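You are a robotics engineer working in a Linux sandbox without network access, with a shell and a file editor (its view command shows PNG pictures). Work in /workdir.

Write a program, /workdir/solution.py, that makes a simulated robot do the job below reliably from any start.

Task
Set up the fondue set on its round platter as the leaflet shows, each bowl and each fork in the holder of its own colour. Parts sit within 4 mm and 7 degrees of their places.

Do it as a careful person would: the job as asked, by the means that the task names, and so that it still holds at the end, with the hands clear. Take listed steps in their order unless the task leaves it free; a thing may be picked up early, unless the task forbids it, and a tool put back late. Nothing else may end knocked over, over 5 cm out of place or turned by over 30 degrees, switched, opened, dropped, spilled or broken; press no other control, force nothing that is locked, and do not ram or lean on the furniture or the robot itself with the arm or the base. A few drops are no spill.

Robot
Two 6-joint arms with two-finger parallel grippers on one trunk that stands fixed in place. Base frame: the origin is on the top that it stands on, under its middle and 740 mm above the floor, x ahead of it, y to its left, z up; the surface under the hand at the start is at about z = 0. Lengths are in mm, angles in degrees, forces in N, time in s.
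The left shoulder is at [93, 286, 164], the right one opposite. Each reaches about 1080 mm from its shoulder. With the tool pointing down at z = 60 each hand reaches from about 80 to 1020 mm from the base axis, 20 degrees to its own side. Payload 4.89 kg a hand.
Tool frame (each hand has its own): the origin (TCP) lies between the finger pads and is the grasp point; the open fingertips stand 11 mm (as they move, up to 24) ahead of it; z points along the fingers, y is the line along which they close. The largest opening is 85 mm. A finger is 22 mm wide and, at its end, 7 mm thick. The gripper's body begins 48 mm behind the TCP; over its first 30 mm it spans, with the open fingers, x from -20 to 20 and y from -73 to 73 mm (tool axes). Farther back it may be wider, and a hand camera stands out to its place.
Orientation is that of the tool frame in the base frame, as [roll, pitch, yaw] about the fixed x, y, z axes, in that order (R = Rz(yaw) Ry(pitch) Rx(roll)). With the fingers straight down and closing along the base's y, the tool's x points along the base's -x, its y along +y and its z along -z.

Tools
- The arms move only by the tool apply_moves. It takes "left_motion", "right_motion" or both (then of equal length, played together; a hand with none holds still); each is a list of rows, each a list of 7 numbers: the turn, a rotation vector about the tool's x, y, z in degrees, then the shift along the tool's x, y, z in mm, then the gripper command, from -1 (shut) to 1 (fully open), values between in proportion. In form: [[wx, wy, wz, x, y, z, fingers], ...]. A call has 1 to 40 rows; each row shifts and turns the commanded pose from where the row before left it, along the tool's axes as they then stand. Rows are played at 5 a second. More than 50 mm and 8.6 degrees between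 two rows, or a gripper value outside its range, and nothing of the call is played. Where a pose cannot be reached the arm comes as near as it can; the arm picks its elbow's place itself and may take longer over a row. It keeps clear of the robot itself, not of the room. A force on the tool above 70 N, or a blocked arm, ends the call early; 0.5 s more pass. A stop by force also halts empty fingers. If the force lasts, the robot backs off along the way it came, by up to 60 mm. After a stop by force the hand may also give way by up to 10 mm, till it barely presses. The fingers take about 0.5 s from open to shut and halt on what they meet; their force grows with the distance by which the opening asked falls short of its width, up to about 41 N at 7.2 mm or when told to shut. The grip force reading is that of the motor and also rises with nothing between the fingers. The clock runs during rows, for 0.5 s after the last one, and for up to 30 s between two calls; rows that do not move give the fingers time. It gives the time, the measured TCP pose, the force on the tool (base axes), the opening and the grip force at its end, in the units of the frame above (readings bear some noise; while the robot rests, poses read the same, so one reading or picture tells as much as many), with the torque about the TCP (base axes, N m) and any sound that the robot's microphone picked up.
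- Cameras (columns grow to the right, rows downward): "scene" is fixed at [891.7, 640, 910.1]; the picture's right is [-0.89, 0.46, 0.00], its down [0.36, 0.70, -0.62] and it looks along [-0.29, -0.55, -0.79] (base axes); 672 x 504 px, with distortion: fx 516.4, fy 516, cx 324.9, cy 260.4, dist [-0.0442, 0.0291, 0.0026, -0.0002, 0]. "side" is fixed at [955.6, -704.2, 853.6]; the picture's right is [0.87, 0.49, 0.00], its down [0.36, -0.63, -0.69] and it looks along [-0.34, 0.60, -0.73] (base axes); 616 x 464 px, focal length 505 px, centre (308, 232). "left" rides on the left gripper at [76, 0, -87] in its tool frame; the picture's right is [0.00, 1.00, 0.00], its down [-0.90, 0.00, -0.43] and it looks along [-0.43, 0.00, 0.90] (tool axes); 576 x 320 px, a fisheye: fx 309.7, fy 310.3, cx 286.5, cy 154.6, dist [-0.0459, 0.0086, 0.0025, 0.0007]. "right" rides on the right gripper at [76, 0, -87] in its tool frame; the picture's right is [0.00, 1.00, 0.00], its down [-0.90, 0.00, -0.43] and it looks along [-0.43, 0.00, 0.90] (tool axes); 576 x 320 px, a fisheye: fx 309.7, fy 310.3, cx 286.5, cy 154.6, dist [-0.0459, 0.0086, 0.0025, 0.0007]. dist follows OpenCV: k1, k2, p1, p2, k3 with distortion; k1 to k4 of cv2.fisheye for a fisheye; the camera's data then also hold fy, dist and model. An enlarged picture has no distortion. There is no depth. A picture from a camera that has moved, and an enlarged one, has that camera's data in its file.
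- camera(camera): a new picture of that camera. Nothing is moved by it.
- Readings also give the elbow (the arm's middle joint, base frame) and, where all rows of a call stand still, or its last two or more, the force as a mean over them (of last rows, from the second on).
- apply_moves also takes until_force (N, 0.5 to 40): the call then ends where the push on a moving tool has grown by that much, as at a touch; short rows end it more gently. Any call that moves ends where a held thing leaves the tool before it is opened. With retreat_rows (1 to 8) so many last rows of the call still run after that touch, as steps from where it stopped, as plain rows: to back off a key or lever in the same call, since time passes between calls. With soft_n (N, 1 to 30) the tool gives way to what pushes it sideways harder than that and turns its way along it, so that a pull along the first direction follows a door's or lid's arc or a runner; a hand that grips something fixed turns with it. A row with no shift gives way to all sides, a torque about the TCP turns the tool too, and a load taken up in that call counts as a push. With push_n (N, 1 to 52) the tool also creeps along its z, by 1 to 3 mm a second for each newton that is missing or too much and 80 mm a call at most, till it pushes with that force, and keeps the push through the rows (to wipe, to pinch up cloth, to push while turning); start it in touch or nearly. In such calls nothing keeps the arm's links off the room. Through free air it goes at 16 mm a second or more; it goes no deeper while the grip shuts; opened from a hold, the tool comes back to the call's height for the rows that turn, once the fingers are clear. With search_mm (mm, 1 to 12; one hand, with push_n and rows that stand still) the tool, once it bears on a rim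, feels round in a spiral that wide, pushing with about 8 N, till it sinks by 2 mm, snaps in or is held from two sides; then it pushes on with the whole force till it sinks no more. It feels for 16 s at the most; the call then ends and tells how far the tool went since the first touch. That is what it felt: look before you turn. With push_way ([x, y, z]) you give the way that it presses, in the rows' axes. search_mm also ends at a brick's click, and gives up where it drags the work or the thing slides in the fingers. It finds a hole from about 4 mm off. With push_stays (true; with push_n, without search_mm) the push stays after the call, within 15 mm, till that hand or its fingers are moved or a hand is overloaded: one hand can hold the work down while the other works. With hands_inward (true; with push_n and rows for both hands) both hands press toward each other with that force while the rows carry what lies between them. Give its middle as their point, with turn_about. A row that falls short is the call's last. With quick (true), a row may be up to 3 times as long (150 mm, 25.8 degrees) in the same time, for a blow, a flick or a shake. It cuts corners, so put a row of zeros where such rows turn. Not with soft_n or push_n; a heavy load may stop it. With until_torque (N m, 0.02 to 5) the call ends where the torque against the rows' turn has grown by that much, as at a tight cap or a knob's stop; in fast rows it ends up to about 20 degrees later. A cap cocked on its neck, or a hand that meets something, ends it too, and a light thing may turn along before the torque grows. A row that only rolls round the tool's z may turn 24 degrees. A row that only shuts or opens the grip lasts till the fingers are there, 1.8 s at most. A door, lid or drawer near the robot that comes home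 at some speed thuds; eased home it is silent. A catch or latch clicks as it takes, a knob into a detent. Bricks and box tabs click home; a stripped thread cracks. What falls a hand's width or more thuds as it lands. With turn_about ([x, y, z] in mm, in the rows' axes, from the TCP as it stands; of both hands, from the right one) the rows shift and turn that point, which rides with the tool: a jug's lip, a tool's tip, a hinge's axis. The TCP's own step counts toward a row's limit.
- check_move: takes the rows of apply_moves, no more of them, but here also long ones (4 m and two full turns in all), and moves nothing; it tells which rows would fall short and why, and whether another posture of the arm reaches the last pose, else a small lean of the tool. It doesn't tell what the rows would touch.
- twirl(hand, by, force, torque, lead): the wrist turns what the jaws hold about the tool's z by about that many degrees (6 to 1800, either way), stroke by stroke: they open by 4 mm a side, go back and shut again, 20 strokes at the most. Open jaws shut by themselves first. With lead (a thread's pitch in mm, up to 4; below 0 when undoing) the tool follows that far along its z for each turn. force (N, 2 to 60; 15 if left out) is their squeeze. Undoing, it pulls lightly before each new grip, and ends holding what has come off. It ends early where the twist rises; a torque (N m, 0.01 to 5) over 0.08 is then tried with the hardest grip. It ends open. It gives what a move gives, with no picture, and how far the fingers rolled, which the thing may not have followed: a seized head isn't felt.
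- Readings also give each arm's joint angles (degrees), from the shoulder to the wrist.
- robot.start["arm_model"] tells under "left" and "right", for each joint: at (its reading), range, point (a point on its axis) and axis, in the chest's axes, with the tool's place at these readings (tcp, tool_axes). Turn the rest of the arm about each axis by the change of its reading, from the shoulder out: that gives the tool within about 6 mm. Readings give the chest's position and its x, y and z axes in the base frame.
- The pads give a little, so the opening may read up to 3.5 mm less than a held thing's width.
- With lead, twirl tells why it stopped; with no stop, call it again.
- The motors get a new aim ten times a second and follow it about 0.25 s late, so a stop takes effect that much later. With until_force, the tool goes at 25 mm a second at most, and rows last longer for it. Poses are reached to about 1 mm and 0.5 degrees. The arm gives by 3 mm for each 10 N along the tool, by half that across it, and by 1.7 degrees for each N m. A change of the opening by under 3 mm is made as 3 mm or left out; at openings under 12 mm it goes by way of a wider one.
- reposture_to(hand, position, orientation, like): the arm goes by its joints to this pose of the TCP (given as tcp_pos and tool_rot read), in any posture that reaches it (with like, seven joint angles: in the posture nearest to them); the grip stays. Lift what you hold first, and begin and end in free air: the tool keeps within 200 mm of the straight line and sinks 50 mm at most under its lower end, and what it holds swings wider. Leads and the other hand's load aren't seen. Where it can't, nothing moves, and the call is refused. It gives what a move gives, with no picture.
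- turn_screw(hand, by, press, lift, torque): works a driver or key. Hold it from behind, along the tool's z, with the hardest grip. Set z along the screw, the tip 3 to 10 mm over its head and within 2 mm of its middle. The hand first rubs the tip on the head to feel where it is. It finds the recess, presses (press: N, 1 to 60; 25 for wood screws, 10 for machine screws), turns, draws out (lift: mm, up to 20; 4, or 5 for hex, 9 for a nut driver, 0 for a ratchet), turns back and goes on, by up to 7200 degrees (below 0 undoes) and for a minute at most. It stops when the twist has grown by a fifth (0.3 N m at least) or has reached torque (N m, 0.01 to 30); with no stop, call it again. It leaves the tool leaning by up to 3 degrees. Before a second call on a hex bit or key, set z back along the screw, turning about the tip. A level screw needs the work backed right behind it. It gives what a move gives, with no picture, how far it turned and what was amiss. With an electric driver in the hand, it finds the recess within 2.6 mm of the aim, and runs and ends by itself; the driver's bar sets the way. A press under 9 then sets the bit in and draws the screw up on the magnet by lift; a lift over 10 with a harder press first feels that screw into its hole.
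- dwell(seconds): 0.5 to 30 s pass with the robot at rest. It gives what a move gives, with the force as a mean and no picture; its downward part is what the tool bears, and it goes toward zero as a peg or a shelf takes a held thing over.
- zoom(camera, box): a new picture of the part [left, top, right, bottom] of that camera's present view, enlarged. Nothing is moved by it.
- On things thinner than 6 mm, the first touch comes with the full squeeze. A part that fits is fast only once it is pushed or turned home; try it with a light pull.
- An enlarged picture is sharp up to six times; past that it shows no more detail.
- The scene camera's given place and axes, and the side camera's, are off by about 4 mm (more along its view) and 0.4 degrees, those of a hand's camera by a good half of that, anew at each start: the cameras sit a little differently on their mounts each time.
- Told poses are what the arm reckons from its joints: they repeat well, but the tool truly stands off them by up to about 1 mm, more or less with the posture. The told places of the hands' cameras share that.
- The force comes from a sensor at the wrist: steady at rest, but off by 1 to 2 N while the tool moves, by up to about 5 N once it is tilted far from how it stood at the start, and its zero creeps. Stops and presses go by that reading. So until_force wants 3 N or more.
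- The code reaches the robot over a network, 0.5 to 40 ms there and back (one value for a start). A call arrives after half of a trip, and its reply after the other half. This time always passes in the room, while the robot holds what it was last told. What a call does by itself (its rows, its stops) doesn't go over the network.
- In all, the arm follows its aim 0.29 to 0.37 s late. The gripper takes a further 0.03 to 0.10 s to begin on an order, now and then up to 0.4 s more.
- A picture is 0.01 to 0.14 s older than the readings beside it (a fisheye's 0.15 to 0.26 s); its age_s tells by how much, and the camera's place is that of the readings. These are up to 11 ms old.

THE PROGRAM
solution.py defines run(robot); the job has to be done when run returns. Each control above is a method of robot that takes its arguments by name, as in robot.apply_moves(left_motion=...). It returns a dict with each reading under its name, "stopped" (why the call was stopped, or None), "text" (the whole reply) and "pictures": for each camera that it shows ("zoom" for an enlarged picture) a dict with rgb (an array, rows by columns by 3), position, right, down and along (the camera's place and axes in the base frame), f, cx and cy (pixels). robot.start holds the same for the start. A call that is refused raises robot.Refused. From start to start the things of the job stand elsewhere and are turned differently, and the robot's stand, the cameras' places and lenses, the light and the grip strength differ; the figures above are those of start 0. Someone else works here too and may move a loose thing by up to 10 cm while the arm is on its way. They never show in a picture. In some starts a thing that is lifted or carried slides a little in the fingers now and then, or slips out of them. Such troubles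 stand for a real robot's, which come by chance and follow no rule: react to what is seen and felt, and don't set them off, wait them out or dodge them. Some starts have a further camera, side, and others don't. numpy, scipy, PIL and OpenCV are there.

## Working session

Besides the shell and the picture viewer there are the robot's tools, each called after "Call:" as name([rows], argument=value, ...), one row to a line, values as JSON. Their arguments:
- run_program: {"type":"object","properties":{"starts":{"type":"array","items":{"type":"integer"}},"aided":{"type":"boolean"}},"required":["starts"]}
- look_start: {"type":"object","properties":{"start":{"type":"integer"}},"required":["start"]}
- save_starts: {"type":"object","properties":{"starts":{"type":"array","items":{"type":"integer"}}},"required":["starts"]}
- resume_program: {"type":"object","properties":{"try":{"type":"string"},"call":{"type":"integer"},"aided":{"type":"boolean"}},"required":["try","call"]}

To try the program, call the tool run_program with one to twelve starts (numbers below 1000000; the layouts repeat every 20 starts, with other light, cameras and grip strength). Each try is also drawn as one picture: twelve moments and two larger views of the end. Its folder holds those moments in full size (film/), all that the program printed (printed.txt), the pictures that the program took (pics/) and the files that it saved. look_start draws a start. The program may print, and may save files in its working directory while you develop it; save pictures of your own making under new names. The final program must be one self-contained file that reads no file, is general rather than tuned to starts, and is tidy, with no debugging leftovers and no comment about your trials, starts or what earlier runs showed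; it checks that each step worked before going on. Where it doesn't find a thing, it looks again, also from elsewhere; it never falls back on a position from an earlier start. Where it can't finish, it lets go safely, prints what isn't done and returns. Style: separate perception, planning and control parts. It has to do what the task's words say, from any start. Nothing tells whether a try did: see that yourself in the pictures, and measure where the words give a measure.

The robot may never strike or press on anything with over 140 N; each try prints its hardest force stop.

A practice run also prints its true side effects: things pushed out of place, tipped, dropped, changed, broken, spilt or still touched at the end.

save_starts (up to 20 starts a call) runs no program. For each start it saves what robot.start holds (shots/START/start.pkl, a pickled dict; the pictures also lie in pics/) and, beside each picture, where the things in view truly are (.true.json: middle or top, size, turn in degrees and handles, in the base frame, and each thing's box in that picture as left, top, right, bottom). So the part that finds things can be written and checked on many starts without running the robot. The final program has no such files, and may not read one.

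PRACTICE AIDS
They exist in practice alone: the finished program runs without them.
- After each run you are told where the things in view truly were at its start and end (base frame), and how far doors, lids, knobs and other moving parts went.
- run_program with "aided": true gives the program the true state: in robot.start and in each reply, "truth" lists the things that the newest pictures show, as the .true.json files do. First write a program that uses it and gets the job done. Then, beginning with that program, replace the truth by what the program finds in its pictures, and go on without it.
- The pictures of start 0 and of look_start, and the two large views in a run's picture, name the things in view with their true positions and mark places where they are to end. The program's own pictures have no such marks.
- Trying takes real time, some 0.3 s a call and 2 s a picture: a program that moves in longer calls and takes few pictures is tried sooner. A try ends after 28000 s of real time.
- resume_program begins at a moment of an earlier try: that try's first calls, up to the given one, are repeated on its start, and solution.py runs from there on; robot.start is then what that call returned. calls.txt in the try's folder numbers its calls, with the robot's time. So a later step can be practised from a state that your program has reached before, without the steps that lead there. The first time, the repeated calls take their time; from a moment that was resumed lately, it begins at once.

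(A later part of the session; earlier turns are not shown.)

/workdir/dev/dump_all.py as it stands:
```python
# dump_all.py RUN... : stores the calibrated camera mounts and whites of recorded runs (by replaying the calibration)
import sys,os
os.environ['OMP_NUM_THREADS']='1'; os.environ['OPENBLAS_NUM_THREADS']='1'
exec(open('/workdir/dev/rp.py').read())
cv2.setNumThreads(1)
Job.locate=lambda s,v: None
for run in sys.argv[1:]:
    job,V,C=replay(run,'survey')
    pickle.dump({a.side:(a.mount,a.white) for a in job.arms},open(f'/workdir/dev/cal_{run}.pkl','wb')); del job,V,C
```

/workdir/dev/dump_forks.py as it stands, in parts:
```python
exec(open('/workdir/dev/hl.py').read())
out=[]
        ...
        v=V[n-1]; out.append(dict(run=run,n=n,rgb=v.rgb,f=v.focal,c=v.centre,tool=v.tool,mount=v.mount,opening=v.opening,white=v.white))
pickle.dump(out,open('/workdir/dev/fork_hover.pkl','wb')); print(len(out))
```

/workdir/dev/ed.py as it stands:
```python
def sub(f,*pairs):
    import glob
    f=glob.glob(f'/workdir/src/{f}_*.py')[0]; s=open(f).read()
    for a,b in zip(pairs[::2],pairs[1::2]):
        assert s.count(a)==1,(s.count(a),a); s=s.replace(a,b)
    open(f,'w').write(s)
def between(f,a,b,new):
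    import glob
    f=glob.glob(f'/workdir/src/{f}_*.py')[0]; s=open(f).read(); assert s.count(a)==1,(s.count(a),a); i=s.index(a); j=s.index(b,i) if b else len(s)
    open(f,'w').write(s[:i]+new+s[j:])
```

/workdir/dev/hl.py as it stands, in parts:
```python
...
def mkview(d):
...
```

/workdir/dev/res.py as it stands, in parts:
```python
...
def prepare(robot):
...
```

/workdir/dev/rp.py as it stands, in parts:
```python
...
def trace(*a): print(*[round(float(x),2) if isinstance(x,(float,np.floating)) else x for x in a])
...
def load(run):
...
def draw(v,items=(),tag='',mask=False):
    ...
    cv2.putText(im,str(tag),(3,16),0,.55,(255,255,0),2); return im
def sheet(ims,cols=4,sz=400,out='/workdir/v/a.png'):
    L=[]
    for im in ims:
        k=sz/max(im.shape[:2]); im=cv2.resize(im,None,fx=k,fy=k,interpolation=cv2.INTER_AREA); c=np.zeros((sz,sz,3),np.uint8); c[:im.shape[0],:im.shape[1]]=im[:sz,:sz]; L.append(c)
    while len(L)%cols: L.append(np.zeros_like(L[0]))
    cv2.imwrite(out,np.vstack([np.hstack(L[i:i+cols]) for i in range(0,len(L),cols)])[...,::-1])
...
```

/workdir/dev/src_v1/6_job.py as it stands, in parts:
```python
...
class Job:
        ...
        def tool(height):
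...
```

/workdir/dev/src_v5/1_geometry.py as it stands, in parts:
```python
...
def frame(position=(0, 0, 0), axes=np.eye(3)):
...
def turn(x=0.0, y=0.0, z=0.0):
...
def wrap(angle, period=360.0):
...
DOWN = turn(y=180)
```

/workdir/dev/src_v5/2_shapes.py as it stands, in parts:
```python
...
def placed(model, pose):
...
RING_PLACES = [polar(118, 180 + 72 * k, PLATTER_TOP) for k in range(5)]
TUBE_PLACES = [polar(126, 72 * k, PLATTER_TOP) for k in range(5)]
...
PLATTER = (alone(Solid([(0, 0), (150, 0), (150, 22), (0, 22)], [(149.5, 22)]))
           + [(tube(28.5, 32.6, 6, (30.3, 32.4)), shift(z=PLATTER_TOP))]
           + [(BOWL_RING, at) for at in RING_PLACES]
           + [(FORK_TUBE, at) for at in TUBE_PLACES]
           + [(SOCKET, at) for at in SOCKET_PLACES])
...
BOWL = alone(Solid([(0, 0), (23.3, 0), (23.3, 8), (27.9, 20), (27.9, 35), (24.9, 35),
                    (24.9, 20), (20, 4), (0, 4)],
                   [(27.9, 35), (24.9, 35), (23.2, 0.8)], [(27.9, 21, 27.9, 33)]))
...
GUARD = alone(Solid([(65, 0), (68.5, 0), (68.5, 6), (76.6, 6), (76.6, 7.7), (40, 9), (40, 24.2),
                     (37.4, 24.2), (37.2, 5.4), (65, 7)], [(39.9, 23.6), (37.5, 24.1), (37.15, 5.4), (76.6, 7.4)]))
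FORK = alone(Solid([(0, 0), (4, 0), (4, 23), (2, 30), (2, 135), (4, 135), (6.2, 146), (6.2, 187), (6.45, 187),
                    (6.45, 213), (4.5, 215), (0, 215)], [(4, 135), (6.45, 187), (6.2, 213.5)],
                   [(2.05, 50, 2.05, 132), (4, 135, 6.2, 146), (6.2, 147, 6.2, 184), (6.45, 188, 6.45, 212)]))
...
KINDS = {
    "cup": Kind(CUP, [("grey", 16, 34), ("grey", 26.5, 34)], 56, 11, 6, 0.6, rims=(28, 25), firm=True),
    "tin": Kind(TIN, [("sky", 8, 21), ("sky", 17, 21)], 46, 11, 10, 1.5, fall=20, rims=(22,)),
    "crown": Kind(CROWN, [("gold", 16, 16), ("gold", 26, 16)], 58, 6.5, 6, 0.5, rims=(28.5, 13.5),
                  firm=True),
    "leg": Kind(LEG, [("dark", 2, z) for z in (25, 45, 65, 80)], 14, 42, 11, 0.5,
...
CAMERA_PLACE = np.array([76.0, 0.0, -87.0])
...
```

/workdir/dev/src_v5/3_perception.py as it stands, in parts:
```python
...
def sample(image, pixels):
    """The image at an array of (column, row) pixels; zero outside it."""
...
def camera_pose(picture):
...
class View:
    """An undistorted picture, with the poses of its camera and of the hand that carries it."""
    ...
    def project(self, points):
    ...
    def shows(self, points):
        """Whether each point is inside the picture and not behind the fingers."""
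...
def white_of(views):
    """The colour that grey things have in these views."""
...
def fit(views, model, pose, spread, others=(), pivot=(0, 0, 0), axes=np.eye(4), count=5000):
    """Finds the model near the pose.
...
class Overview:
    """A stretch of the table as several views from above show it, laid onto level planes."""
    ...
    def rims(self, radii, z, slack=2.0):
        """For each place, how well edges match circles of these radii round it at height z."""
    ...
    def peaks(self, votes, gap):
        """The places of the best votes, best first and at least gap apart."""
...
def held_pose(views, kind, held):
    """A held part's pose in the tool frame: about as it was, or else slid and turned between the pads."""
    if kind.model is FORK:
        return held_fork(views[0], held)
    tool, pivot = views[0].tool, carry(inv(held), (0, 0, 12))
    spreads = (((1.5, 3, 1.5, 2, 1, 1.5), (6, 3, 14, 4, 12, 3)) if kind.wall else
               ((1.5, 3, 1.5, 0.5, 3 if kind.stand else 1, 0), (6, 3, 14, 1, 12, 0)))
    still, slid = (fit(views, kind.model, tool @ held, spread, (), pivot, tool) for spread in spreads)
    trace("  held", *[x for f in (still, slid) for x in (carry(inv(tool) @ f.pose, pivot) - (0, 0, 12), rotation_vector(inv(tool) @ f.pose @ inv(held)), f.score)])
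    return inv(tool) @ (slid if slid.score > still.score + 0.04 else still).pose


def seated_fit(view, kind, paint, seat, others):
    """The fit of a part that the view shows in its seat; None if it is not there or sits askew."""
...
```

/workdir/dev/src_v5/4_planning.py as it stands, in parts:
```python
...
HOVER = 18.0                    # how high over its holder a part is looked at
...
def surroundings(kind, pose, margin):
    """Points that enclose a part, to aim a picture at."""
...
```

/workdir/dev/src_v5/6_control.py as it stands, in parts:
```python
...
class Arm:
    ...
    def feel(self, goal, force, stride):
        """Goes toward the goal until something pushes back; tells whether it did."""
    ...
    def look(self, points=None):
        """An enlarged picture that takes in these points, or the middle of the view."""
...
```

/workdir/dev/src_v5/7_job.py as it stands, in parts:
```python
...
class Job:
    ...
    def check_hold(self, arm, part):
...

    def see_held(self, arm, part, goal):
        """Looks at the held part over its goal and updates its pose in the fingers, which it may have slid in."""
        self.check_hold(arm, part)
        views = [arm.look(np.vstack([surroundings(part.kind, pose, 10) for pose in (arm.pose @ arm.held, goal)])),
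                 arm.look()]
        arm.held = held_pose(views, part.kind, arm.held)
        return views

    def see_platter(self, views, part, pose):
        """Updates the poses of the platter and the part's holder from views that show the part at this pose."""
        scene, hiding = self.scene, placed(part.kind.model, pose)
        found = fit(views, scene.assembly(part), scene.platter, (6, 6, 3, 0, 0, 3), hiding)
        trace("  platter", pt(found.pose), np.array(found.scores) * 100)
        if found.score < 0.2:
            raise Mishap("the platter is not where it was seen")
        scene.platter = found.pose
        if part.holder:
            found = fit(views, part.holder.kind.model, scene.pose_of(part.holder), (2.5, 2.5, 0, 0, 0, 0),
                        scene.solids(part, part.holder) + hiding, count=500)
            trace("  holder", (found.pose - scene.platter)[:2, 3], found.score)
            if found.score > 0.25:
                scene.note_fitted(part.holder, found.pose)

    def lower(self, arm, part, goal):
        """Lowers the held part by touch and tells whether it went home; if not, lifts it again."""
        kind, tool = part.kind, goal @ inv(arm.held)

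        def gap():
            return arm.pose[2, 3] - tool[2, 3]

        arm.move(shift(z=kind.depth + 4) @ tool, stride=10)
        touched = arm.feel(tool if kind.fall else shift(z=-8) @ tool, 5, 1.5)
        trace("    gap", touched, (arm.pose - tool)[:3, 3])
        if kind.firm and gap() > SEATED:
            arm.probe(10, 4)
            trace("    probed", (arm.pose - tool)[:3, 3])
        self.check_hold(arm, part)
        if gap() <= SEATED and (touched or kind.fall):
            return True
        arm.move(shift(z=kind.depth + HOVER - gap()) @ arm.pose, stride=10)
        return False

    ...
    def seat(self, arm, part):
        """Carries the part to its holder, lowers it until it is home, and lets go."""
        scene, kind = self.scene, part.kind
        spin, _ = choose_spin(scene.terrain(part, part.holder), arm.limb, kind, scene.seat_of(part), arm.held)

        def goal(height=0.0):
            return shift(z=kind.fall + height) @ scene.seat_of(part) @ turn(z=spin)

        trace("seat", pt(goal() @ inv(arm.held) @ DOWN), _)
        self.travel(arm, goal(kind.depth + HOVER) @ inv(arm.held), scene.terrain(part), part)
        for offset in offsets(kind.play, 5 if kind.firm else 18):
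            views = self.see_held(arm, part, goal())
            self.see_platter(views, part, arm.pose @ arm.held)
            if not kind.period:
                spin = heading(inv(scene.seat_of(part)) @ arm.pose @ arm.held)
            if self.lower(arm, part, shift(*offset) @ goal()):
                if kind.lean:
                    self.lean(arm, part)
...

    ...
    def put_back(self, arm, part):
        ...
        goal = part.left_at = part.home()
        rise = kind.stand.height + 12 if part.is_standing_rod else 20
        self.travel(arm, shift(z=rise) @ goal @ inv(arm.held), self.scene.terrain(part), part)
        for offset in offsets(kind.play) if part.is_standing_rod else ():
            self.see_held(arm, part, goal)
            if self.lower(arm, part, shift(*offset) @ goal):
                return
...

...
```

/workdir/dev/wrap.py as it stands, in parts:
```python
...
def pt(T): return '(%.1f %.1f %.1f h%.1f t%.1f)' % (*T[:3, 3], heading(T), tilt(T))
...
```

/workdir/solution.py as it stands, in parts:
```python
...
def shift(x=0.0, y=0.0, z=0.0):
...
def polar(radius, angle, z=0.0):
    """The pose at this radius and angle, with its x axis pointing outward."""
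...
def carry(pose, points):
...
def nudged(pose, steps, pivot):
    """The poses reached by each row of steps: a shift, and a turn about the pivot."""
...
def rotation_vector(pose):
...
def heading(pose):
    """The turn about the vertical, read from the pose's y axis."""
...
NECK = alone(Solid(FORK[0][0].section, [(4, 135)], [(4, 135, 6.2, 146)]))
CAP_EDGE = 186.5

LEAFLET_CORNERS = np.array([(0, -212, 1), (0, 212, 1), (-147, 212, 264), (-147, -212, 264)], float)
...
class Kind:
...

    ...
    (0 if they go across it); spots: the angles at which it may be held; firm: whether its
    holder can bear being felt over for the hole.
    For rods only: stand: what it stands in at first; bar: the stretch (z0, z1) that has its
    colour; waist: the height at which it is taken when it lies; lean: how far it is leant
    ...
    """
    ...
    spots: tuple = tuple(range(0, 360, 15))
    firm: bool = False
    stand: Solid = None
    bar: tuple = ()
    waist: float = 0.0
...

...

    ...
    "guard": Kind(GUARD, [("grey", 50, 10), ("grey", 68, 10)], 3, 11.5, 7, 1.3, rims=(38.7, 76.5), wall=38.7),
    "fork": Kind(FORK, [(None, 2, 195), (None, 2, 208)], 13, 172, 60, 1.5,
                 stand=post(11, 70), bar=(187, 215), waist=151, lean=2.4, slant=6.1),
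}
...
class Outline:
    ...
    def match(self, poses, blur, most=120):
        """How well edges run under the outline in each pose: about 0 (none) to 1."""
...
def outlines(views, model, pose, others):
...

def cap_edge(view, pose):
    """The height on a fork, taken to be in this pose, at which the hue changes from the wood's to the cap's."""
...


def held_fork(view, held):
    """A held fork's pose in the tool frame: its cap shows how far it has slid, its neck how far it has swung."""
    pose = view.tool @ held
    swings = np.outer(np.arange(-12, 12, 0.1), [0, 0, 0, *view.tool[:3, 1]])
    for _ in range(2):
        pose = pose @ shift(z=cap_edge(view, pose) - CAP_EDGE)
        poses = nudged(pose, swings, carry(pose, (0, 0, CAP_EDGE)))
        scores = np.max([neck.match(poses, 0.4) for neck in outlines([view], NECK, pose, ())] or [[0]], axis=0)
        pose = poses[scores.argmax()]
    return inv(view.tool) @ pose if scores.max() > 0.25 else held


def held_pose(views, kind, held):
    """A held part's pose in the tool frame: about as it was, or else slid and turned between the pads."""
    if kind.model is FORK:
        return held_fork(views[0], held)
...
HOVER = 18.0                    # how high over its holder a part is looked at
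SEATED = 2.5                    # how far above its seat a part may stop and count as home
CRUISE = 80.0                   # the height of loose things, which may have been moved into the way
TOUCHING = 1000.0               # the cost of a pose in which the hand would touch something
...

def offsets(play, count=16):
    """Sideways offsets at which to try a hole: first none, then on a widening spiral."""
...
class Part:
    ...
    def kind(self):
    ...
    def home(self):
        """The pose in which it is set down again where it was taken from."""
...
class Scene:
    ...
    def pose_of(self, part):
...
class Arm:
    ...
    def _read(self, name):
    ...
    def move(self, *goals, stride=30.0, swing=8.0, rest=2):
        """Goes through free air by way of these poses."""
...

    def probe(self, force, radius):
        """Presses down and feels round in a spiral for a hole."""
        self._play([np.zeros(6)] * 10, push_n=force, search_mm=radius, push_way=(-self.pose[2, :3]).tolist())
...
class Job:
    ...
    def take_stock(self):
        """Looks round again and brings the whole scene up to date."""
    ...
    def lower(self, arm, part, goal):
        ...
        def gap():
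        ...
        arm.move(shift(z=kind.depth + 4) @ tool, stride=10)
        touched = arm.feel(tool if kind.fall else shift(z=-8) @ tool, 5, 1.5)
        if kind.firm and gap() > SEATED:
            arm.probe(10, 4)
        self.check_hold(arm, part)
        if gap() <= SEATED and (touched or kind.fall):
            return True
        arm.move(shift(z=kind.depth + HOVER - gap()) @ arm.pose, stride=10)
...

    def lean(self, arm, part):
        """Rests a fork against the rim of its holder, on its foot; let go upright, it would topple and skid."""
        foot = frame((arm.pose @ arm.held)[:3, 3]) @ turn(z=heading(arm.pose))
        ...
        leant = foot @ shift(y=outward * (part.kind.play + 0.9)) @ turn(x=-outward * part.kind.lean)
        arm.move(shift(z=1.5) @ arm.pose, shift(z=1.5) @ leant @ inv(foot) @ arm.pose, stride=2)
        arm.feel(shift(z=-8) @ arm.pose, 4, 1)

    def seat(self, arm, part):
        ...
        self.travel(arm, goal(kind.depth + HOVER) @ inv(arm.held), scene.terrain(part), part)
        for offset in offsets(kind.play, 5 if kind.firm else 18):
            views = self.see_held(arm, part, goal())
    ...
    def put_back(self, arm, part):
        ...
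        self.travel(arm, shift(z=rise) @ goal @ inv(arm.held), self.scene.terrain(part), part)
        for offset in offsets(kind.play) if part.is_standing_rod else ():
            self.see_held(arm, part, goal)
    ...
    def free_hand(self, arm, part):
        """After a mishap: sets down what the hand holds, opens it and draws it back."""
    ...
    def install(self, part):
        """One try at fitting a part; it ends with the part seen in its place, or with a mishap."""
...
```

```bash
cd /workdir && cat > /tmp/e.py <<'E'
exec(open('/workdir/dev/ed.py').read())
between(3,'def cap_edge(','def held_pose(','''def held_fork(view, held):
    """A held fork's pose in the tool frame, from where its neck shows: slid down, or else swung between the pads."""
    pose, slides, swings = view.tool @ held, np.arange(-3, 30, 0.2), np.arange(-12, 12, 0.1)
    steps = np.vstack([np.outer(slides, [*-pose[:3, 2], 0, 0, 0]), np.outer(swings, [0, 0, 0, *view.tool[:3, 1]])])
    doubts = np.concatenate([0.05 * (slides > 4), np.full(len(swings), 0.1)])
    poses = nudged(pose, steps, carry(view.tool, (0, 0, 10)))
    for neck in outlines([view], NECK, pose, ()):
        scores = neck.match(poses, 0.4) - doubts
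        trace("  held fork", (inv(view.tool) @ poses[scores.argmax()] - held)[:3, 3], scores.max())
        if scores.max() > 0.2:
            return inv(view.tool) @ poses[scores.argmax()]
    return held


''')
sub(2,'CAP_EDGE = 186.5\n','',
 '''    holder can bear being felt over for the hole.
''','''    holder can bear being felt over for the hole; slack: how far above its reckoned seat it
    may stop and count as home.
''',
 '''    firm: bool = False
''','''    firm: bool = False
    slack: float = 2.5
''',
 '''13, 172, 60, 1.5,
''','''13, 172, 60, 1.5, slack=30,
''')
sub(4,'''SEATED = 2.5                    # how far above its seat a part may stop and count as home
''','')
between(4,'def offsets(','','''def offsets(kind, tool):
    """Level shifts at which to try a hole, ever wider: on a spiral, or for a fork the way that it can swing."""
    if kind.lean:
        return [polar(4 * ((k + 1) // 2), heading(tool) + 180 * k)[:3, 3] for k in range(13)]
    return [polar(kind.play * np.sqrt(k), 137.5 * k)[:3, 3] for k in range(5 if kind.firm else 18)]


''')
sub(6,'''    def probe(self, force, radius):
''','''    def push(self, goal):
        """Goes a short way to the goal, giving way to what is there, and returns the force on the tool."""
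        self.move(goal, stride=3, rest=4)
        return self._read("mean force")

    def probe(self, force, radius):
''')
sub(7,'shift(z=-8) @ tool, 5, 1.5)','shift(z=-15) @ tool, 5, 1.5)',
 'kind.firm and gap() > SEATED','kind.firm and gap() > kind.slack',
 '''        if gap() <= SEATED and (touched or kind.fall):
''','''        if gap() <= kind.slack and (touched or kind.fall) and (not kind.lean or self.is_in_tube(arm)):
''',
 '''    def lean(self, arm, part):
''','''    def is_in_tube(self, arm):
        """Whether the lowered fork meets a wall on both sides; beside its tube it would go down just as far."""
        standing = arm.pose
        arm.move(shift(z=2) @ standing, rest=0)
        left, right = (arm.push(shift(z=2) @ standing @ shift(y=side)) for side in (-5.5, 5.5))
        arm.move(shift(z=2) @ standing, stride=3)
        trace("    walls", left @ standing[:3, :3], right @ standing[:3, :3], (inv(standing) @ arm.pose)[:3, 3], rotation_vector(inv(standing) @ arm.pose), arm.opening)
        return (left - right) @ standing[:3, 1] > 1.5

    def lean(self, arm, part):
''',
 '''        arm.move(shift(z=1.5) @ arm.pose, shift(z=1.5) @ leant @ inv(foot) @ arm.pose, stride=2)
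''','''        arm.move(leant @ inv(foot) @ arm.pose, stride=2)
''',
 'offsets(kind.play, 5 if kind.firm else 18)','offsets(kind, arm.pose)',
 'offsets(kind.play) if','offsets(kind, arm.pose) if')
E
python3 /tmp/e.py && grep -n "SEATED\|CAP_EDGE\|offsets(" src/*.py; cat build.py | head -40; cat > dev/j5.py <<'E'


def run(robot):
    """forks with a deliberately wrong in-hand pose"""
    job = prepare(robot); job.take_stock(); sc = job.scene; arm = job.arms[0]
    old = job.lift; errs = list(ERRS)
    def lift(arm, part):
        old(arm, part)
        dx, dz, swing = errs.pop(0); trace('ERR', dx, dz, swing)
        arm.held = shift(dx, 0, dz) @ nudged(arm.held, [0, 0, 0, 0, swing, 0], np.array([0, 0, 10.]))[0]
    job.lift = lift
    for part in sc.parts[14:]:
        try: job.install(part); trace('DONE', part.name, pt(sc.pose_of(part)))
        except Mishap as m:
            trace('MISHAP', m); job.free_hand(arm, part)
            if not errs: return
E
python3 build.py dev/res.py dev/j5.py "RUN='025_start14'" DONE=14 "PL=(572.4,8,-2.2)" "ERRS=[(0,0,0),(0,-10,0),(0,0,4),(0,0,-4),(0,0,-1.5)]" && tail -5 solution.py
```

```text
src/4_planning.py:252:def offsets(kind, tool):
src/7_job.py:325:        for offset in offsets(kind, arm.pose):
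src/7_job.py:362:        for offset in offsets(kind, arm.pose) if part.is_standing_rod else ():
# build.py [final] [extra.py [NAME=VALUE...]]: joins src/*.py into solution.py; without "final" keeps trace() lines and adds the recorder
import sys,glob,re
files=sorted(glob.glob('/workdir/src/[1-7]*.py'))+[a for a in sys.argv[1:] if a.endswith('.py')]
s=''.join(open(f).read() for f in files)+''.join('\n'+a+'\n' for a in sys.argv[1:] if '=' in a)
if 'final' in sys.argv: s=''.join(l for l in s.splitlines(True) if not re.match(r'\s*trace\(',l))
else: s+=open('/workdir/dev/wrap.py').read()
open('/workdir/solution.py','w').write(s); compile(s,'solution.py','exec'); print(len(s.splitlines()),'lines')
1881 lines
    _LOG = open('trace.txt', 'w')
    _REC[0] = _Rec(robot); t0 = _time.process_time()
    try: _run(_REC[0])
    except Exception: _tb.print_exc(); _tb.print_exc(file=_LOG)
    print('calls', _REC[0].n, 'sim', _REC[0].t, 'cpu', round(_time.process_time() - t0))
```

Call:
resume_program(try="025_start14", call=329, aided=true)

```text
start 14: the program ran to its end; ended at 1247 s after 281 calls; force stops 0; side effects: none; picture: runs/031_start14/film.png
truly, at the start (base frame, mm): fondue platter middle [573.0, 8.0, 41.0], turned 88.0 degrees; burner cup middle [423.0, -208.0, 29.0], turned 90.0 degrees; fuel gel tin middle [510.0, -205.0, 23.0], turned 90.0 degrees; burner crown middle [729.0, -386.0, 15.0], turned -104.0 degrees; trivet leg middle [680.0, 292.0, 59.0], turned 90.0 degrees; trivet leg middle [680.0, 338.0, 59.0], turned 90.0 degrees; trivet leg middle [680.0, 384.0, 59.0], turned 90.0 degrees; trivet ring middle [633.0, -255.0, 17.0], turned 90.0 degrees; fondue pan middle [475.0, -365.0, 48.0], turned 135.0 degrees; splash guard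 middle [465.0, 355.0, 25.0], turned 90.0 degrees; sauce bowl middle [507.0, 214.0, 30.0], turned 90.0 degrees; fondue fork middle [629.0, 442.0, 119.0], turned 90.0 degrees; sauce bowl middle [585.0, 379.0, 30.0], turned 103.0 degrees; fondue fork middle [553.0, 442.0, 119.0], turned 90.0 degrees; sauce bowl middle [680.0, 214.0, 30.0], turned 90.0 degrees; fondue fork middle [705.0, 442.0, 119.0], turned 90.0 degrees
truly, at the end (base frame, mm): fondue platter middle [573.0, 8.0, 41.0], turned 88.0 degrees; burner cup middle [573.0, 8.0, 39.0], turned 102.0 degrees; burner crown middle [574.0, 7.0, 58.0], turned -64.0 degrees; trivet leg middle [504.0, 10.0, 69.0], turned 103.0 degrees; trivet leg middle [604.0, -52.0, 69.0], turned -17.0 degrees; trivet leg middle [609.0, 66.0, 69.0], turned -77.0 degrees; trivet ring middle [570.0, 8.0, 109.0], turned 87.0 degrees; fondue pan middle [572.0, 7.0, 144.0], turned -92.0 degrees; splash guard middle [572.0, 9.0, 186.0], turned 59.0 degrees; sauce bowl middle [455.0, 13.0, 40.0], turned 88.0 degrees; fondue fork middle [461.0, -66.0, 129.0], turned 34.0 degrees; sauce bowl middle [531.0, -103.0, 40.0], turned 128.0 degrees; fondue fork middle [603.0, -118.0, 130.0], turned 46.0 degrees; sauce bowl middle [665.0, -65.0, 40.0], turned 97.0 degrees; fondue fork middle [702.0, 8.0, 130.0], turned 58.0 degrees; sauce bowl middle [671.0, 73.0, 40.0], turned 139.0 degrees
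calls 281 sim 1247.3 cpu 40
```

```bash
cd /workdir && grep "ERR\|held fork\|gap\|walls\|DONE\|MISHAP\|verify" runs/031_start14/trace.txt | cut -c1-170 | sed 's/  */ /g'; python3 dev/endstate.py 031_start14
```

```text
[41 t697] ERR 0 0 0
[44 t706] held fork [-0. -0. -0.4] 0.53
[47 t718] gap True [ 0.4 -0.4 0.5]
[51 t725] walls [ 0.5 1.9 -0.7] [ 0.4 -2.1 -0.2] [-0.4 0.5 -2. ] [-0.3 0. 0. ] 12.3
[58 t734] verify (0.2 -0.1 -0.0 h-0.0 t2.7) 0.6 0.69
[58 t734] DONE yellow fork (606.0 -113.3 22.5 h-44.7 t2.7)
[67 t755] ERR 0 -10 0
[71 t765] held fork [ 0. 0. 10.6] 0.41
[74 t778] gap True [ 0.2 -0.7 -1.4]
[78 t784] walls [-0.2 1.9 -0.3] [ 0. -2.1 -0.4] [ 0.7 0.1 -1.6] [-0.6 0.1 0. ] 12.3
[85 t793] verify (-0.5 0.6 0.1 h0.0 t4.5) 0.55 0.98
[85 t793] DONE red fork (467.3 -61.0 21.9 h-56.2 t4.5)
[94 t815] ERR 0 0 4
[97 t823] held fork [-13.6 -0. 0.5] 0.2
[100 t836] gap True [ 0.1 0.6 -0.8]
[104 t842] walls [ 0.2 1.7 -0.5] [ 0.8 -2. -0.6] [ 0.2 0.5 -1.5] [-0.3 -0.1 -0. ] 12.3
[111 t851] verify (0.4 0.4 -0.0 h-0.0 t3.1) 0.54 0.98
[111 t851] DONE green fork (698.6 3.4 22.7 h-32.6 t3.1)
[120 t871] ERR 0 0 -4
[123 t877] held fork [-0.7 -0. 10. ] 0.38
[126 t891] gap True [ -0.3 -0. -11.5]
[130 t898] walls [ 0.7 -0. -0.3] [ 0.5 -0.3 -0.4] [ 0.1 0.1 -1.9] [-0. 0.1 -0. ] 12.3
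[133 t900] held fork [-0.1 0. 1.2] 0.51
[136 t915] gap True [ 0.2 0.1 -12.5]
[140 t921] walls [ 0.7 -0.3 -0.3] [ 0.9 -0. -0.3] [ 0.6 -0. -2.1] [ 0. -0.1 -0. ] 12.3
[143 t924] held fork [-0. 0. 0.2] 0.51
[146 t939] gap True [ 0.1 0.3 -13.2]
[150 t945] walls [ 0.8 0.2 -0.5] [ 0.8 -0.6 -0.2] [-0. 0.1 -2.2] [-0. -0. 0.] 12.3
[153 t948] held fork [-0.3 -0. 3.8] 0.47
[156 t962] gap False [ 0.3 0.1 -15.9]
[159 t965] held fork [-0. 0. 0.] 0.49
[162 t980] gap False [ 0.2 0.3 -16.1]
[165 t983] held fork [-0.3 0. 3.8] 0.44
[168 t997] gap False [ 0.3 -0.1 -15. ]
[171 t1000] held fork [-0. 0. 0.4] 0.46
[174 t1015] gap False [ -0.2 0.1 -15.2]
[177 t1018] held fork [-0.1 0. 1.8] 0.46
[180 t1032] gap False [ 0.2 0. -16.6]
[183 t1036] held fork [-0. -0. 0.2] 0.46
[186 t1048] gap True [-0.4 0.3 3.8]
[190 t1055] walls [ 0.8 -0. -0.4] [ 0.5 -0.9 -0.6] [ 0. -0.3 -2. ] [ 0. -0.1 -0. ] 12.3
[193 t1057] held fork [-0. 0. 0.2] 0.43
[196 t1072] gap False [ 0.3 -0.2 -15.2]
[199 t1075] held fork [ 0. 0. -0.2] 0.46
[202 t1088] gap True [ 0.8 -0.3 3. ]
[206 t1094] walls [ 0.6 -0.2 -0.1] [ 1.1 -0.6 -0.3] [-0. 0.1 -2.2] [-0. -0.1 0. ] 12.3
[209 t1097] held fork [-0.4 0. 5.2] 0.31
[212 t1112] gap False [ 0.2 0.6 -16.2]
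[215 t1115] held fork [ 0. -0. -0.] 0.43
[218 t1129] gap True [-0.3 -0.2 -3.2]
[222 t1135] walls [ 1. 0. -0.2] [ 1.1 -0.5 -0.3] [ 0. -0. -2.3] [-0. 0. -0.] 12.3
[223 t1138] MISHAP it does not go into its holder
[227 t1146] held fork [-0.2 0. 3. ] 0.38
[229 t1153] gap True [ 0.1 0.2 35. ]
[232 t1155] held fork [-0. 0. 0.4] 0.38
[234 t1162] gap True [ 0.3 0.5 35.3]
[237 t1164] held fork [ 0. 0. -0.2] 0.38
[239 t1174] gap True [-0.2 -0.2 12. ]
[243 t1180] walls [ 1.2 2.6 -0.4] [ 2. -2.7 -1. ] [-0.1 0.9 -2. ] [-0.1 -0. 0.2] 12.3
[254 t1200] ERR 0 0 -1.5
[257 t1206] held fork [-0. 0. 1.2] 0.45
[259 t1210] gap True [-0.8 0. 56.4]
[262 t1212] held fork [-0. -0. 0.4] 0.42
[264 t1216] gap True [ 0.3 -0.1 56. ]
[267 t1218] held fork [ 0. -0. 0.] 0.49
[270 t1231] gap True [ 0.3 -0.7 -3.9]
[274 t1238] walls [1.2 2.1 0.1] [ 0.7 -2. -0.2] [ 0.5 -0.3 -2.3] [-0.4 -0. 0.4] 12.3
[281 t1247] verify (-2.1 -0.1 0.1 h0.1 t4.9) 0.53 0.98
[281 t1247] DONE blue fork (614.2 127.1 22.3 h-35.1 t4.9)
031_start14 fork5 fork3 fork3
```

```bash
cd /workdir && cat > /tmp/a.py <<'E'
import json
exec(open('/workdir/dev/hl.py').read())
D=pickle.load(open('/workdir/dev/fork_hover.pkl','rb')); V=[mkview(d) for d in D]
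held0=shift(z=196.6)@DOWN
xs=np.arange(-25,25,.25)
def ridge(v,pose,y,z,w):
    # thin-line response at (y,z) on plane of pose
    P=lambda yy: sample(v.image,v.project(carry(pose,np.stack([0*z,0*z+yy,z],-1))))
    c,l,r=P(y),P(y-w),P(y+w); d=((c-l)*(c-r)).sum(-1)
    m=np.minimum(norm(c-l,axis=-1),norm(c-r,axis=-1))*(d>0)
    return m/(m+5)
rows=[]; res=[]
for v in V:
    pose=v.tool@held0; z=np.arange(-110,110,.5)
    best=max(((np.mean(ridge(v,pose@shift(y=y),0,z[z>50],3.2)),y) for y in np.arange(-1.2,1.3,.2)))[1]; pose=pose@shift(y=best)
    k=1+(0-z)*0 
    t=np.minimum(ridge(v,pose,3.25,z,1.7),ridge(v,pose,-3.25,z,1.7)); s=ridge(v,pose,0,z,3.2)
    rows.append(np.dstack([t,s,0*t])[0][None].repeat(12,0))
cv2.imwrite('/workdir/v/a.png',cv2.resize(np.uint8(255*np.vstack(rows))[...,::-1],None,fx=3,fy=1,interpolation=0))
E
python3 /tmp/a.py
```

```text
(no output)
```

View /workdir/v/a.png

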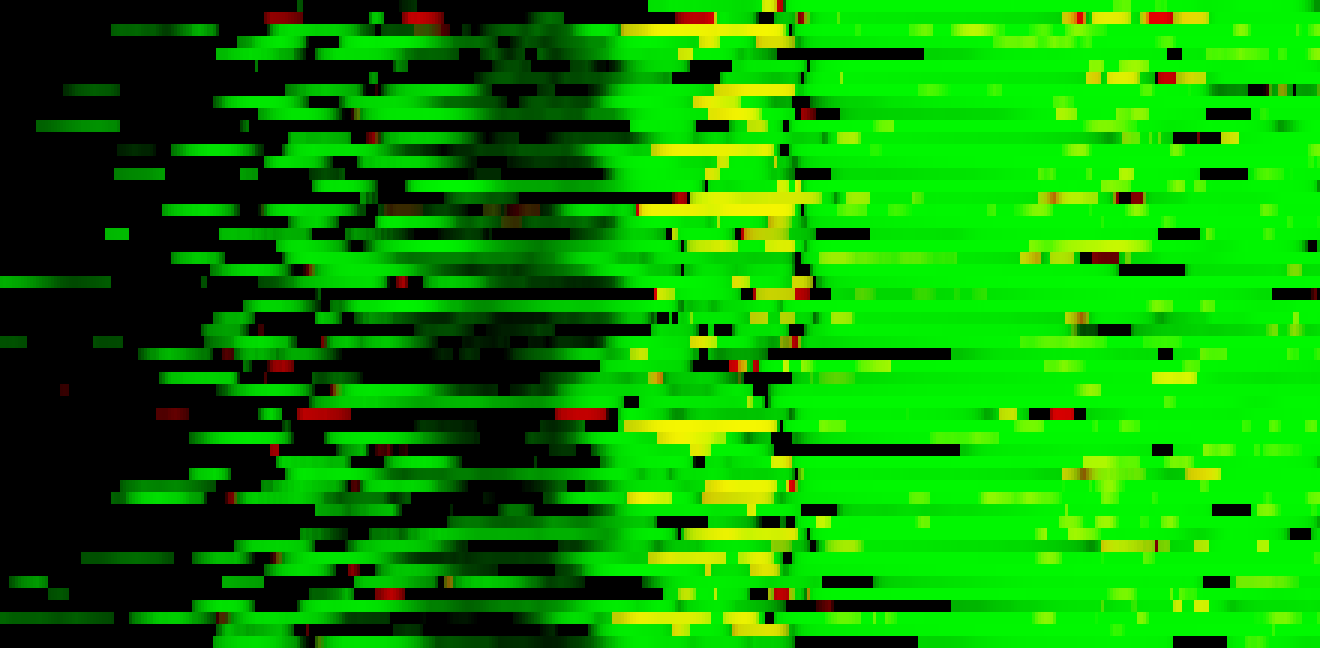

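```bash
cd /workdir && cat > /tmp/e.py <<'E'
exec(open('/workdir/dev/ed.py').read())
between(3,'def held_fork(','def held_pose(','''def swung_fork(view, held):
    """A held fork's pose in the tool frame, swung between the pads to where its neck shows."""
    swings = np.outer(np.arange(-12, 12, 0.1), [0, 0, 0, *view.tool[:3, 1]])
    poses = nudged(view.tool @ held, swings, carry(view.tool, (0, 0, 10)))
    for neck in outlines([view], NECK, view.tool @ held, ()):
        scores = neck.match(poses, 0.4)
        trace("  held fork", (inv(view.tool) @ poses[scores.argmax()] - held)[:3, 3], scores.max())
        if scores.max() > 0.25:
            return inv(view.tool) @ poses[scores.argmax()]
    return held


''')
sub(3,'''    if kind.model is FORK:
        return held_fork(views[0], held)
''','')
sub(2,'slack=30','slack=16')
between(4,'def offsets(','','''def offsets(kind):
    """Sideways offsets at which to try a hole: first none, then on a widening spiral."""
    return [polar(kind.play * np.sqrt(k), 137.5 * k)[:2, 3] for k in range(5 if kind.firm else 18)]


''')
between(7,'    def see_held(','    def see_platter(','''    def see_held(self, arm, part, goal):
        """Looks at the held part over its goal and updates its pose in the fingers, which it may have slid in.

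        A fork is seen end on, so that a slide and a swing look alike; it is reckoned anew only after a touch.
        """
        self.check_hold(arm, part)
        views = [arm.look(np.vstack([surroundings(part.kind, pose, 10) for pose in (arm.pose @ arm.held, goal)])),
                 arm.look()]
        if not part.kind.lean:
            arm.held = held_pose(views, part.kind, arm.held)
        return views

''')
between(7,'    def lower(','    def is_in_tube(','''    def lower(self, arm, part, goal, depth):
        """Lowers the held part by touch into a holder of this depth; lifts it again unless it went home."""
        kind, tool = part.kind, goal @ inv(arm.held)

        def gap():
            return arm.pose[2, 3] - tool[2, 3]

        arm.move(shift(z=depth + kind.slack + 1.5) @ tool, stride=10)
        touched = arm.feel(tool if kind.fall else shift(z=-15) @ tool, 5, 1.5)
        trace("    gap", touched, (arm.pose - tool)[:3, 3])
        if kind.firm and gap() > kind.slack:
            arm.probe(10, 4)
            trace("    probed", (arm.pose - tool)[:3, 3])
        self.check_hold(arm, part)
        stop = gap()
        if stop <= kind.slack and (touched or kind.fall) and (not kind.lean or self.is_in_tube(arm)):
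            return True
        slide = max(wrap(stop, depth), -4) if kind.lean and touched else 0.0     # it met the rim or the floor
        arm.move(shift(z=depth + HOVER + slide - gap()) @ arm.pose, stride=10)
        if kind.lean:
            arm.held = swung_fork(arm.look(surroundings(kind, arm.pose @ arm.held, 10)), arm.held @ shift(z=-slide))
        return False

''')
sub(7,'''offsets(kind, arm.pose):''','offsets(kind):','offsets(kind, arm.pose) if','offsets(kind) if',
 'self.lower(arm, part, shift(*offset) @ goal()):','self.lower(arm, part, shift(*offset) @ goal(), kind.depth):',
 'self.lower(arm, part, shift(*offset) @ goal):','self.lower(arm, part, shift(*offset) @ goal, kind.stand.height):',
 'rise = kind.stand.height + 12 if part.is_standing_rod else 20\n        self.travel','rise = kind.stand.height + HOVER if part.is_standing_rod else 20\n        self.travel')
E
python3 /tmp/e.py; python3 build.py dev/res.py dev/j5.py "RUN='025_start14'" DONE=14 "PL=(572.4,8,-2.2)" "ERRS=[(0,-8,-2),(0,-12,0),(0,0,5),(0,0,-5),(0,-5,2)]"
```

```text
1883 lines
```

Call:
resume_program(try="025_start14", call=329, aided=true)

```text
start 14: the program ran to its end; ended at 1024 s after 197 calls; force stops 0; side effects: none; picture: runs/032_start14/film.png
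truly, at the start (base frame, mm): fondue platter middle [573.0, 8.0, 41.0], turned 88.0 degrees; burner cup middle [423.0, -208.0, 29.0], turned 90.0 degrees; fuel gel tin middle [510.0, -205.0, 23.0], turned 90.0 degrees; burner crown middle [729.0, -386.0, 15.0], turned -104.0 degrees; trivet leg middle [680.0, 292.0, 59.0], turned 90.0 degrees; trivet leg middle [680.0, 338.0, 59.0], turned 90.0 degrees; trivet leg middle [680.0, 384.0, 59.0], turned 90.0 degrees; trivet ring middle [633.0, -255.0, 17.0], turned 90.0 degrees; fondue pan middle [475.0, -365.0, 48.0], turned 135.0 degrees; splash guard middle [465.0, 355.0, 25.0], turned 90.0 degrees; sauce bowl middle [507.0, 214.0, 30.0], turned 90.0 degrees; fondue fork middle [629.0, 442.0, 119.0], turned 90.0 degrees; sauce bowl middle [585.0, 379.0, 30.0], turned 103.0 degrees; fondue fork middle [553.0, 442.0, 119.0], turned 90.0 degrees; sauce bowl middle [680.0, 214.0, 30.0], turned 90.0 degrees; fondue fork middle [705.0, 442.0, 119.0], turned 90.0 degrees
truly, at the end (base frame, mm): fondue platter middle [573.0, 8.0, 41.0], turned 88.0 degrees; burner cup middle [573.0, 8.0, 39.0], turned 102.0 degrees; burner crown middle [574.0, 7.0, 58.0], turned -64.0 degrees; trivet leg middle [504.0, 10.0, 69.0], turned 103.0 degrees; trivet leg middle [604.0, -52.0, 69.0], turned -17.0 degrees; trivet leg middle [609.0, 66.0, 69.0], turned -77.0 degrees; trivet ring middle [570.0, 8.0, 109.0], turned 87.0 degrees; fondue pan middle [572.0, 7.0, 144.0], turned -92.0 degrees; splash guard middle [572.0, 9.0, 186.0], turned 59.0 degrees; sauce bowl middle [455.0, 13.0, 40.0], turned 88.0 degrees; fondue fork middle [461.0, -66.0, 129.0], turned 35.0 degrees; sauce bowl middle [531.0, -103.0, 40.0], turned 128.0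 degrees; fondue fork middle [601.0, -117.0, 130.0], turned 46.0 degrees; sauce bowl middle [665.0, -65.0, 40.0], turned 97.0 degrees; fondue fork middle [702.0, 8.0, 130.0], turned 58.0 degrees; sauce bowl middle [671.0, 73.0, 40.0], turned 139.0 degrees
calls 197 sim 1024.3 cpu 33
```

```bash
cd /workdir && grep "ERR\|held fork\|gap\|walls\|DONE\|MISHAP" runs/032_start14/trace.txt | cut -c1-170 | sed 's/  */ /g'; python3 dev/endstate.py 032_start14
```

```text
[41 t696] ERR 0 -8 -2
[46 t710] gap True [ 0.3 0.1 68.4]
[48 t711] held fork [ 7.2 -0. 0.1] 0.56
[53 t726] gap True [-0.4 -0.2 0. ]
[57 t732] walls [-0.4 1.7 -0.3] [ 0.1 -1.8 -0.5] [-0.1 0.2 -2.5] [-0.4 0. 0. ] 12.3
[64 t741] DONE yellow fork (605.3 -112.3 22.5 h-44.4 t3.0)
[73 t763] ERR 0 -12 0
[80 t785] gap True [ 0.3 -0.1 11.3]
[84 t792] walls [ 0.1 1.7 -0.3] [-0.2 -2.4 -0.5] [ 0.6 0.8 -2. ] [-0.6 -0.2 -0. ] 12.3
[91 t801] DONE red fork (467.5 -60.8 21.9 h-56.0 t4.8)
[100 t822] ERR 0 0 5
[106 t845] gap True [ 1.4 -1.1 -2. ]
[110 t852] walls [ 0.7 -0.2 -0.3] [ 0.3 -0.6 -0.2] [ 0.3 0.4 -2. ] [ 0.1 -0.1 -0. ] 12.3
[112 t854] held fork [-12.9 0. 0.8] 0.37
[117 t868] gap True [ 0.7 -0.8 0.6]
[121 t875] walls [ 0.9 2.2 -0.1] [ 1.3 -1.1 -0.2] [ 0.2 1.1 -2.2] [-0.3 0.1 0.1] 12.3
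[128 t884] DONE green fork (699.5 2.1 22.8 h-32.2 t3.6)
[137 t903] ERR 0 0 -5
[143 t924] gap True [-1.2 1.2 -0.8]
[147 t930] walls [ 0.5 0.3 -0.3] [ 1.2 -0.3 -0.3] [ 0.1 0.4 -1.9] [ 0. 0. -0.] 12.3
[149 t933] held fork [18.4 -0. 0.7] 0.52
[154 t947] gap True [ 0.8 -0.7 0.5]
[158 t954] walls [ 1.3 1.6 -0.6] [ 0.4 -2.6 -0.2] [ 0.3 0.5 -2. ] [-0.4 -0. -0. ] 12.3
[165 t963] DONE purple fork (471.4 84.7 22.7 h-38.6 t5.8)
[174 t982] ERR 0 -5 2
[179 t993] gap True [ 0.2 -0.2 64.1]
[181 t994] held fork [-5.2 0. 0.1] 0.49
[186 t1008] gap True [ 0.9 -0.6 0.5]
[190 t1015] walls [ 0.8 1.9 -0.5] [ 1.1 -1.5 -0.1] [ 0.6 0.8 -1.6] [-0.3 -0.1 0. ] 12.3
[197 t1024] DONE blue fork (616.7 126.2 22.3 h-35.4 t3.6)
032_start14 fork5 fork3 fork4
```

```bash
cd /workdir && cp -r src dev/src_v6; cat > /tmp/b.py <<'E'
import json
exec(open('/workdir/dev/hl.py').read())
def fview(run,n,white=(200,200,200)):
    f=glob.glob(f'/workdir/runs/{run}/pics/{n:03d}_zoom.png')[0]; p=json.load(open(f[:-3]+'json')); p['rgb']=cv2.imread(f)[...,::-1]
    mount=frame(CAMERA_PLACE,np.array([[0,1,0],[-.903,0,-.43],[-.43,0,.903]]).T)
    return View(p,camera_pose(p)@inv(mount),mount,85,white)
ims=[]
for run,sw,a,b,k in (('030_start121',[435,437,439,441,443,445,450,452,454,456,459,461],428,429,3),('030_start125',[464,466,468,470,472,474,479,481,483,485,487,489,488,490],457,458,3),('030_start119',[595,597,599,601,603,605,610,612,614,616,618,620],588,589,1)):
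    S=[fview(run,n) for n in sw if glob.glob(f'/workdir/runs/{run}/pics/{n:03d}_zoom.png')]
    asm=PLATTER+[e for at in RING_PLACES for e in placed(BOWL,at)]+placed(GUARD,shift(z=173))
    w=white_of(S); ov=Overview(S)
    c=next(ov.peaks(ov.rims([150],22,3)+ov.rims([38.7,76.5],190,3),30))
    pl=max((fit(S,asm,shift(*c)@turn(z=h),(12,12,0,0,0,8)) for h in (-24,-12,0,12,24)),key=lambda f:f.score)
    V=[fview(run,n,w) for n in (a,b)]
    f=fit(V,asm,pl.pose,(8,8,5,1,1,3),count=12000); print(run,pt(pl.pose),pl.score,pt(f.pose),f.score)
    col='red' if k==3 else 'blue'
    seat=f.pose@TUBE_PLACES[k]; paint=[(col,2,195),(col,2,208)]
    r=seated_fit(V[1],KINDS['fork'],paint,seat,placed(asm,f.pose))
    g=fit([V[1]],FORK,seat,(3.5,3.5,1,9,9,0),placed(asm,f.pose),(0,0,30),count=9000)
    ims.append(draw(V[1],[(FORK,g.pose)]))
sheet(ims,3,520)
E
python3 /tmp/b.py
```

```text
030_start121 (530.9 3.8 -0.0 h0.0 t0.0) 0.2638767792024481 (529.9 8.7 6.2 h-0.0 t0.6) 0.2790566139361438
  verify (0.3 -1.2 -0.0 h0.0 t3.4) 0.45 0.98
030_start125 (538.3 4.7 -0.0 h-0.9 t0.0) 0.2900338887371265 (537.2 4.6 -0.6 h-0.9 t0.1) 0.3062634090945656
  verify (-0.4 -3.4 0.2 h0.1 t7.1) 0.52 0.98
030_start119 (543.2 7.6 -0.0 h-2.3 t0.0) 0.19570495999607065 (543.3 9.5 0.7 h-1.8 t0.3) 0.2418578573278267
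  verify (-0.7 4.1 0.2 h-0.2 t6.8) 0.59 0.98
```

View /workdir/v/a.png

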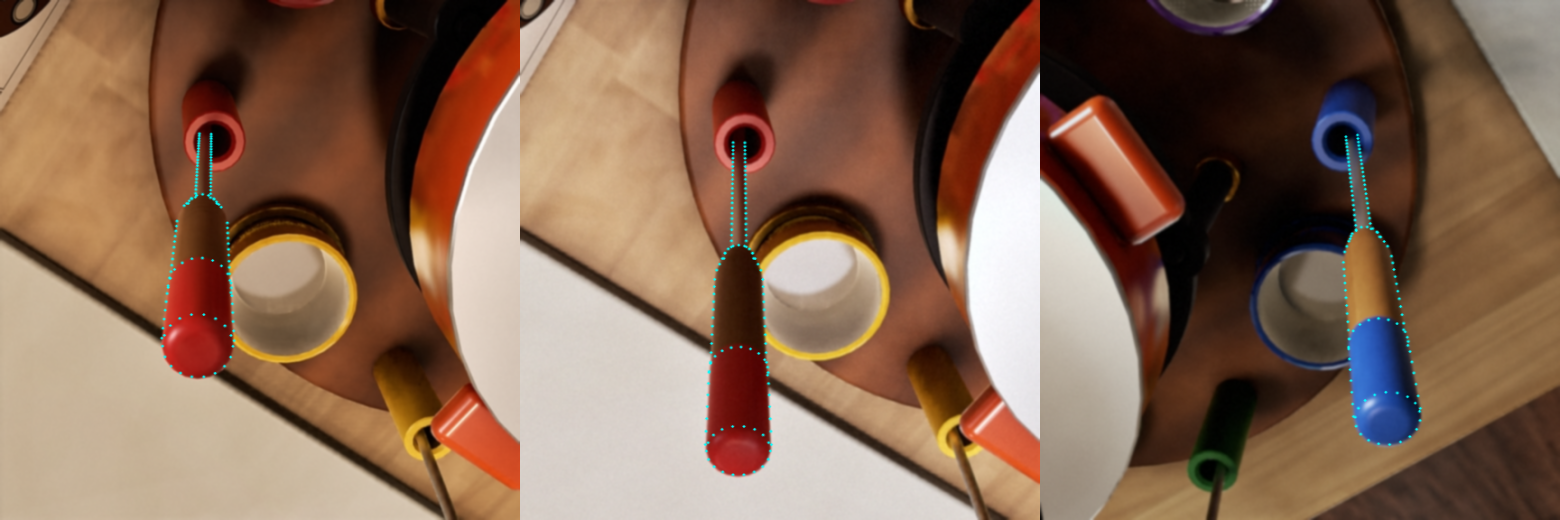

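```bash
cd /workdir && python3 build.py && df -h /workdir | tail -1 && du -sh runs
```

```text
1840 lines
/dev/vda        252G  7.4G   74G  10% /
5.1G	runs
```

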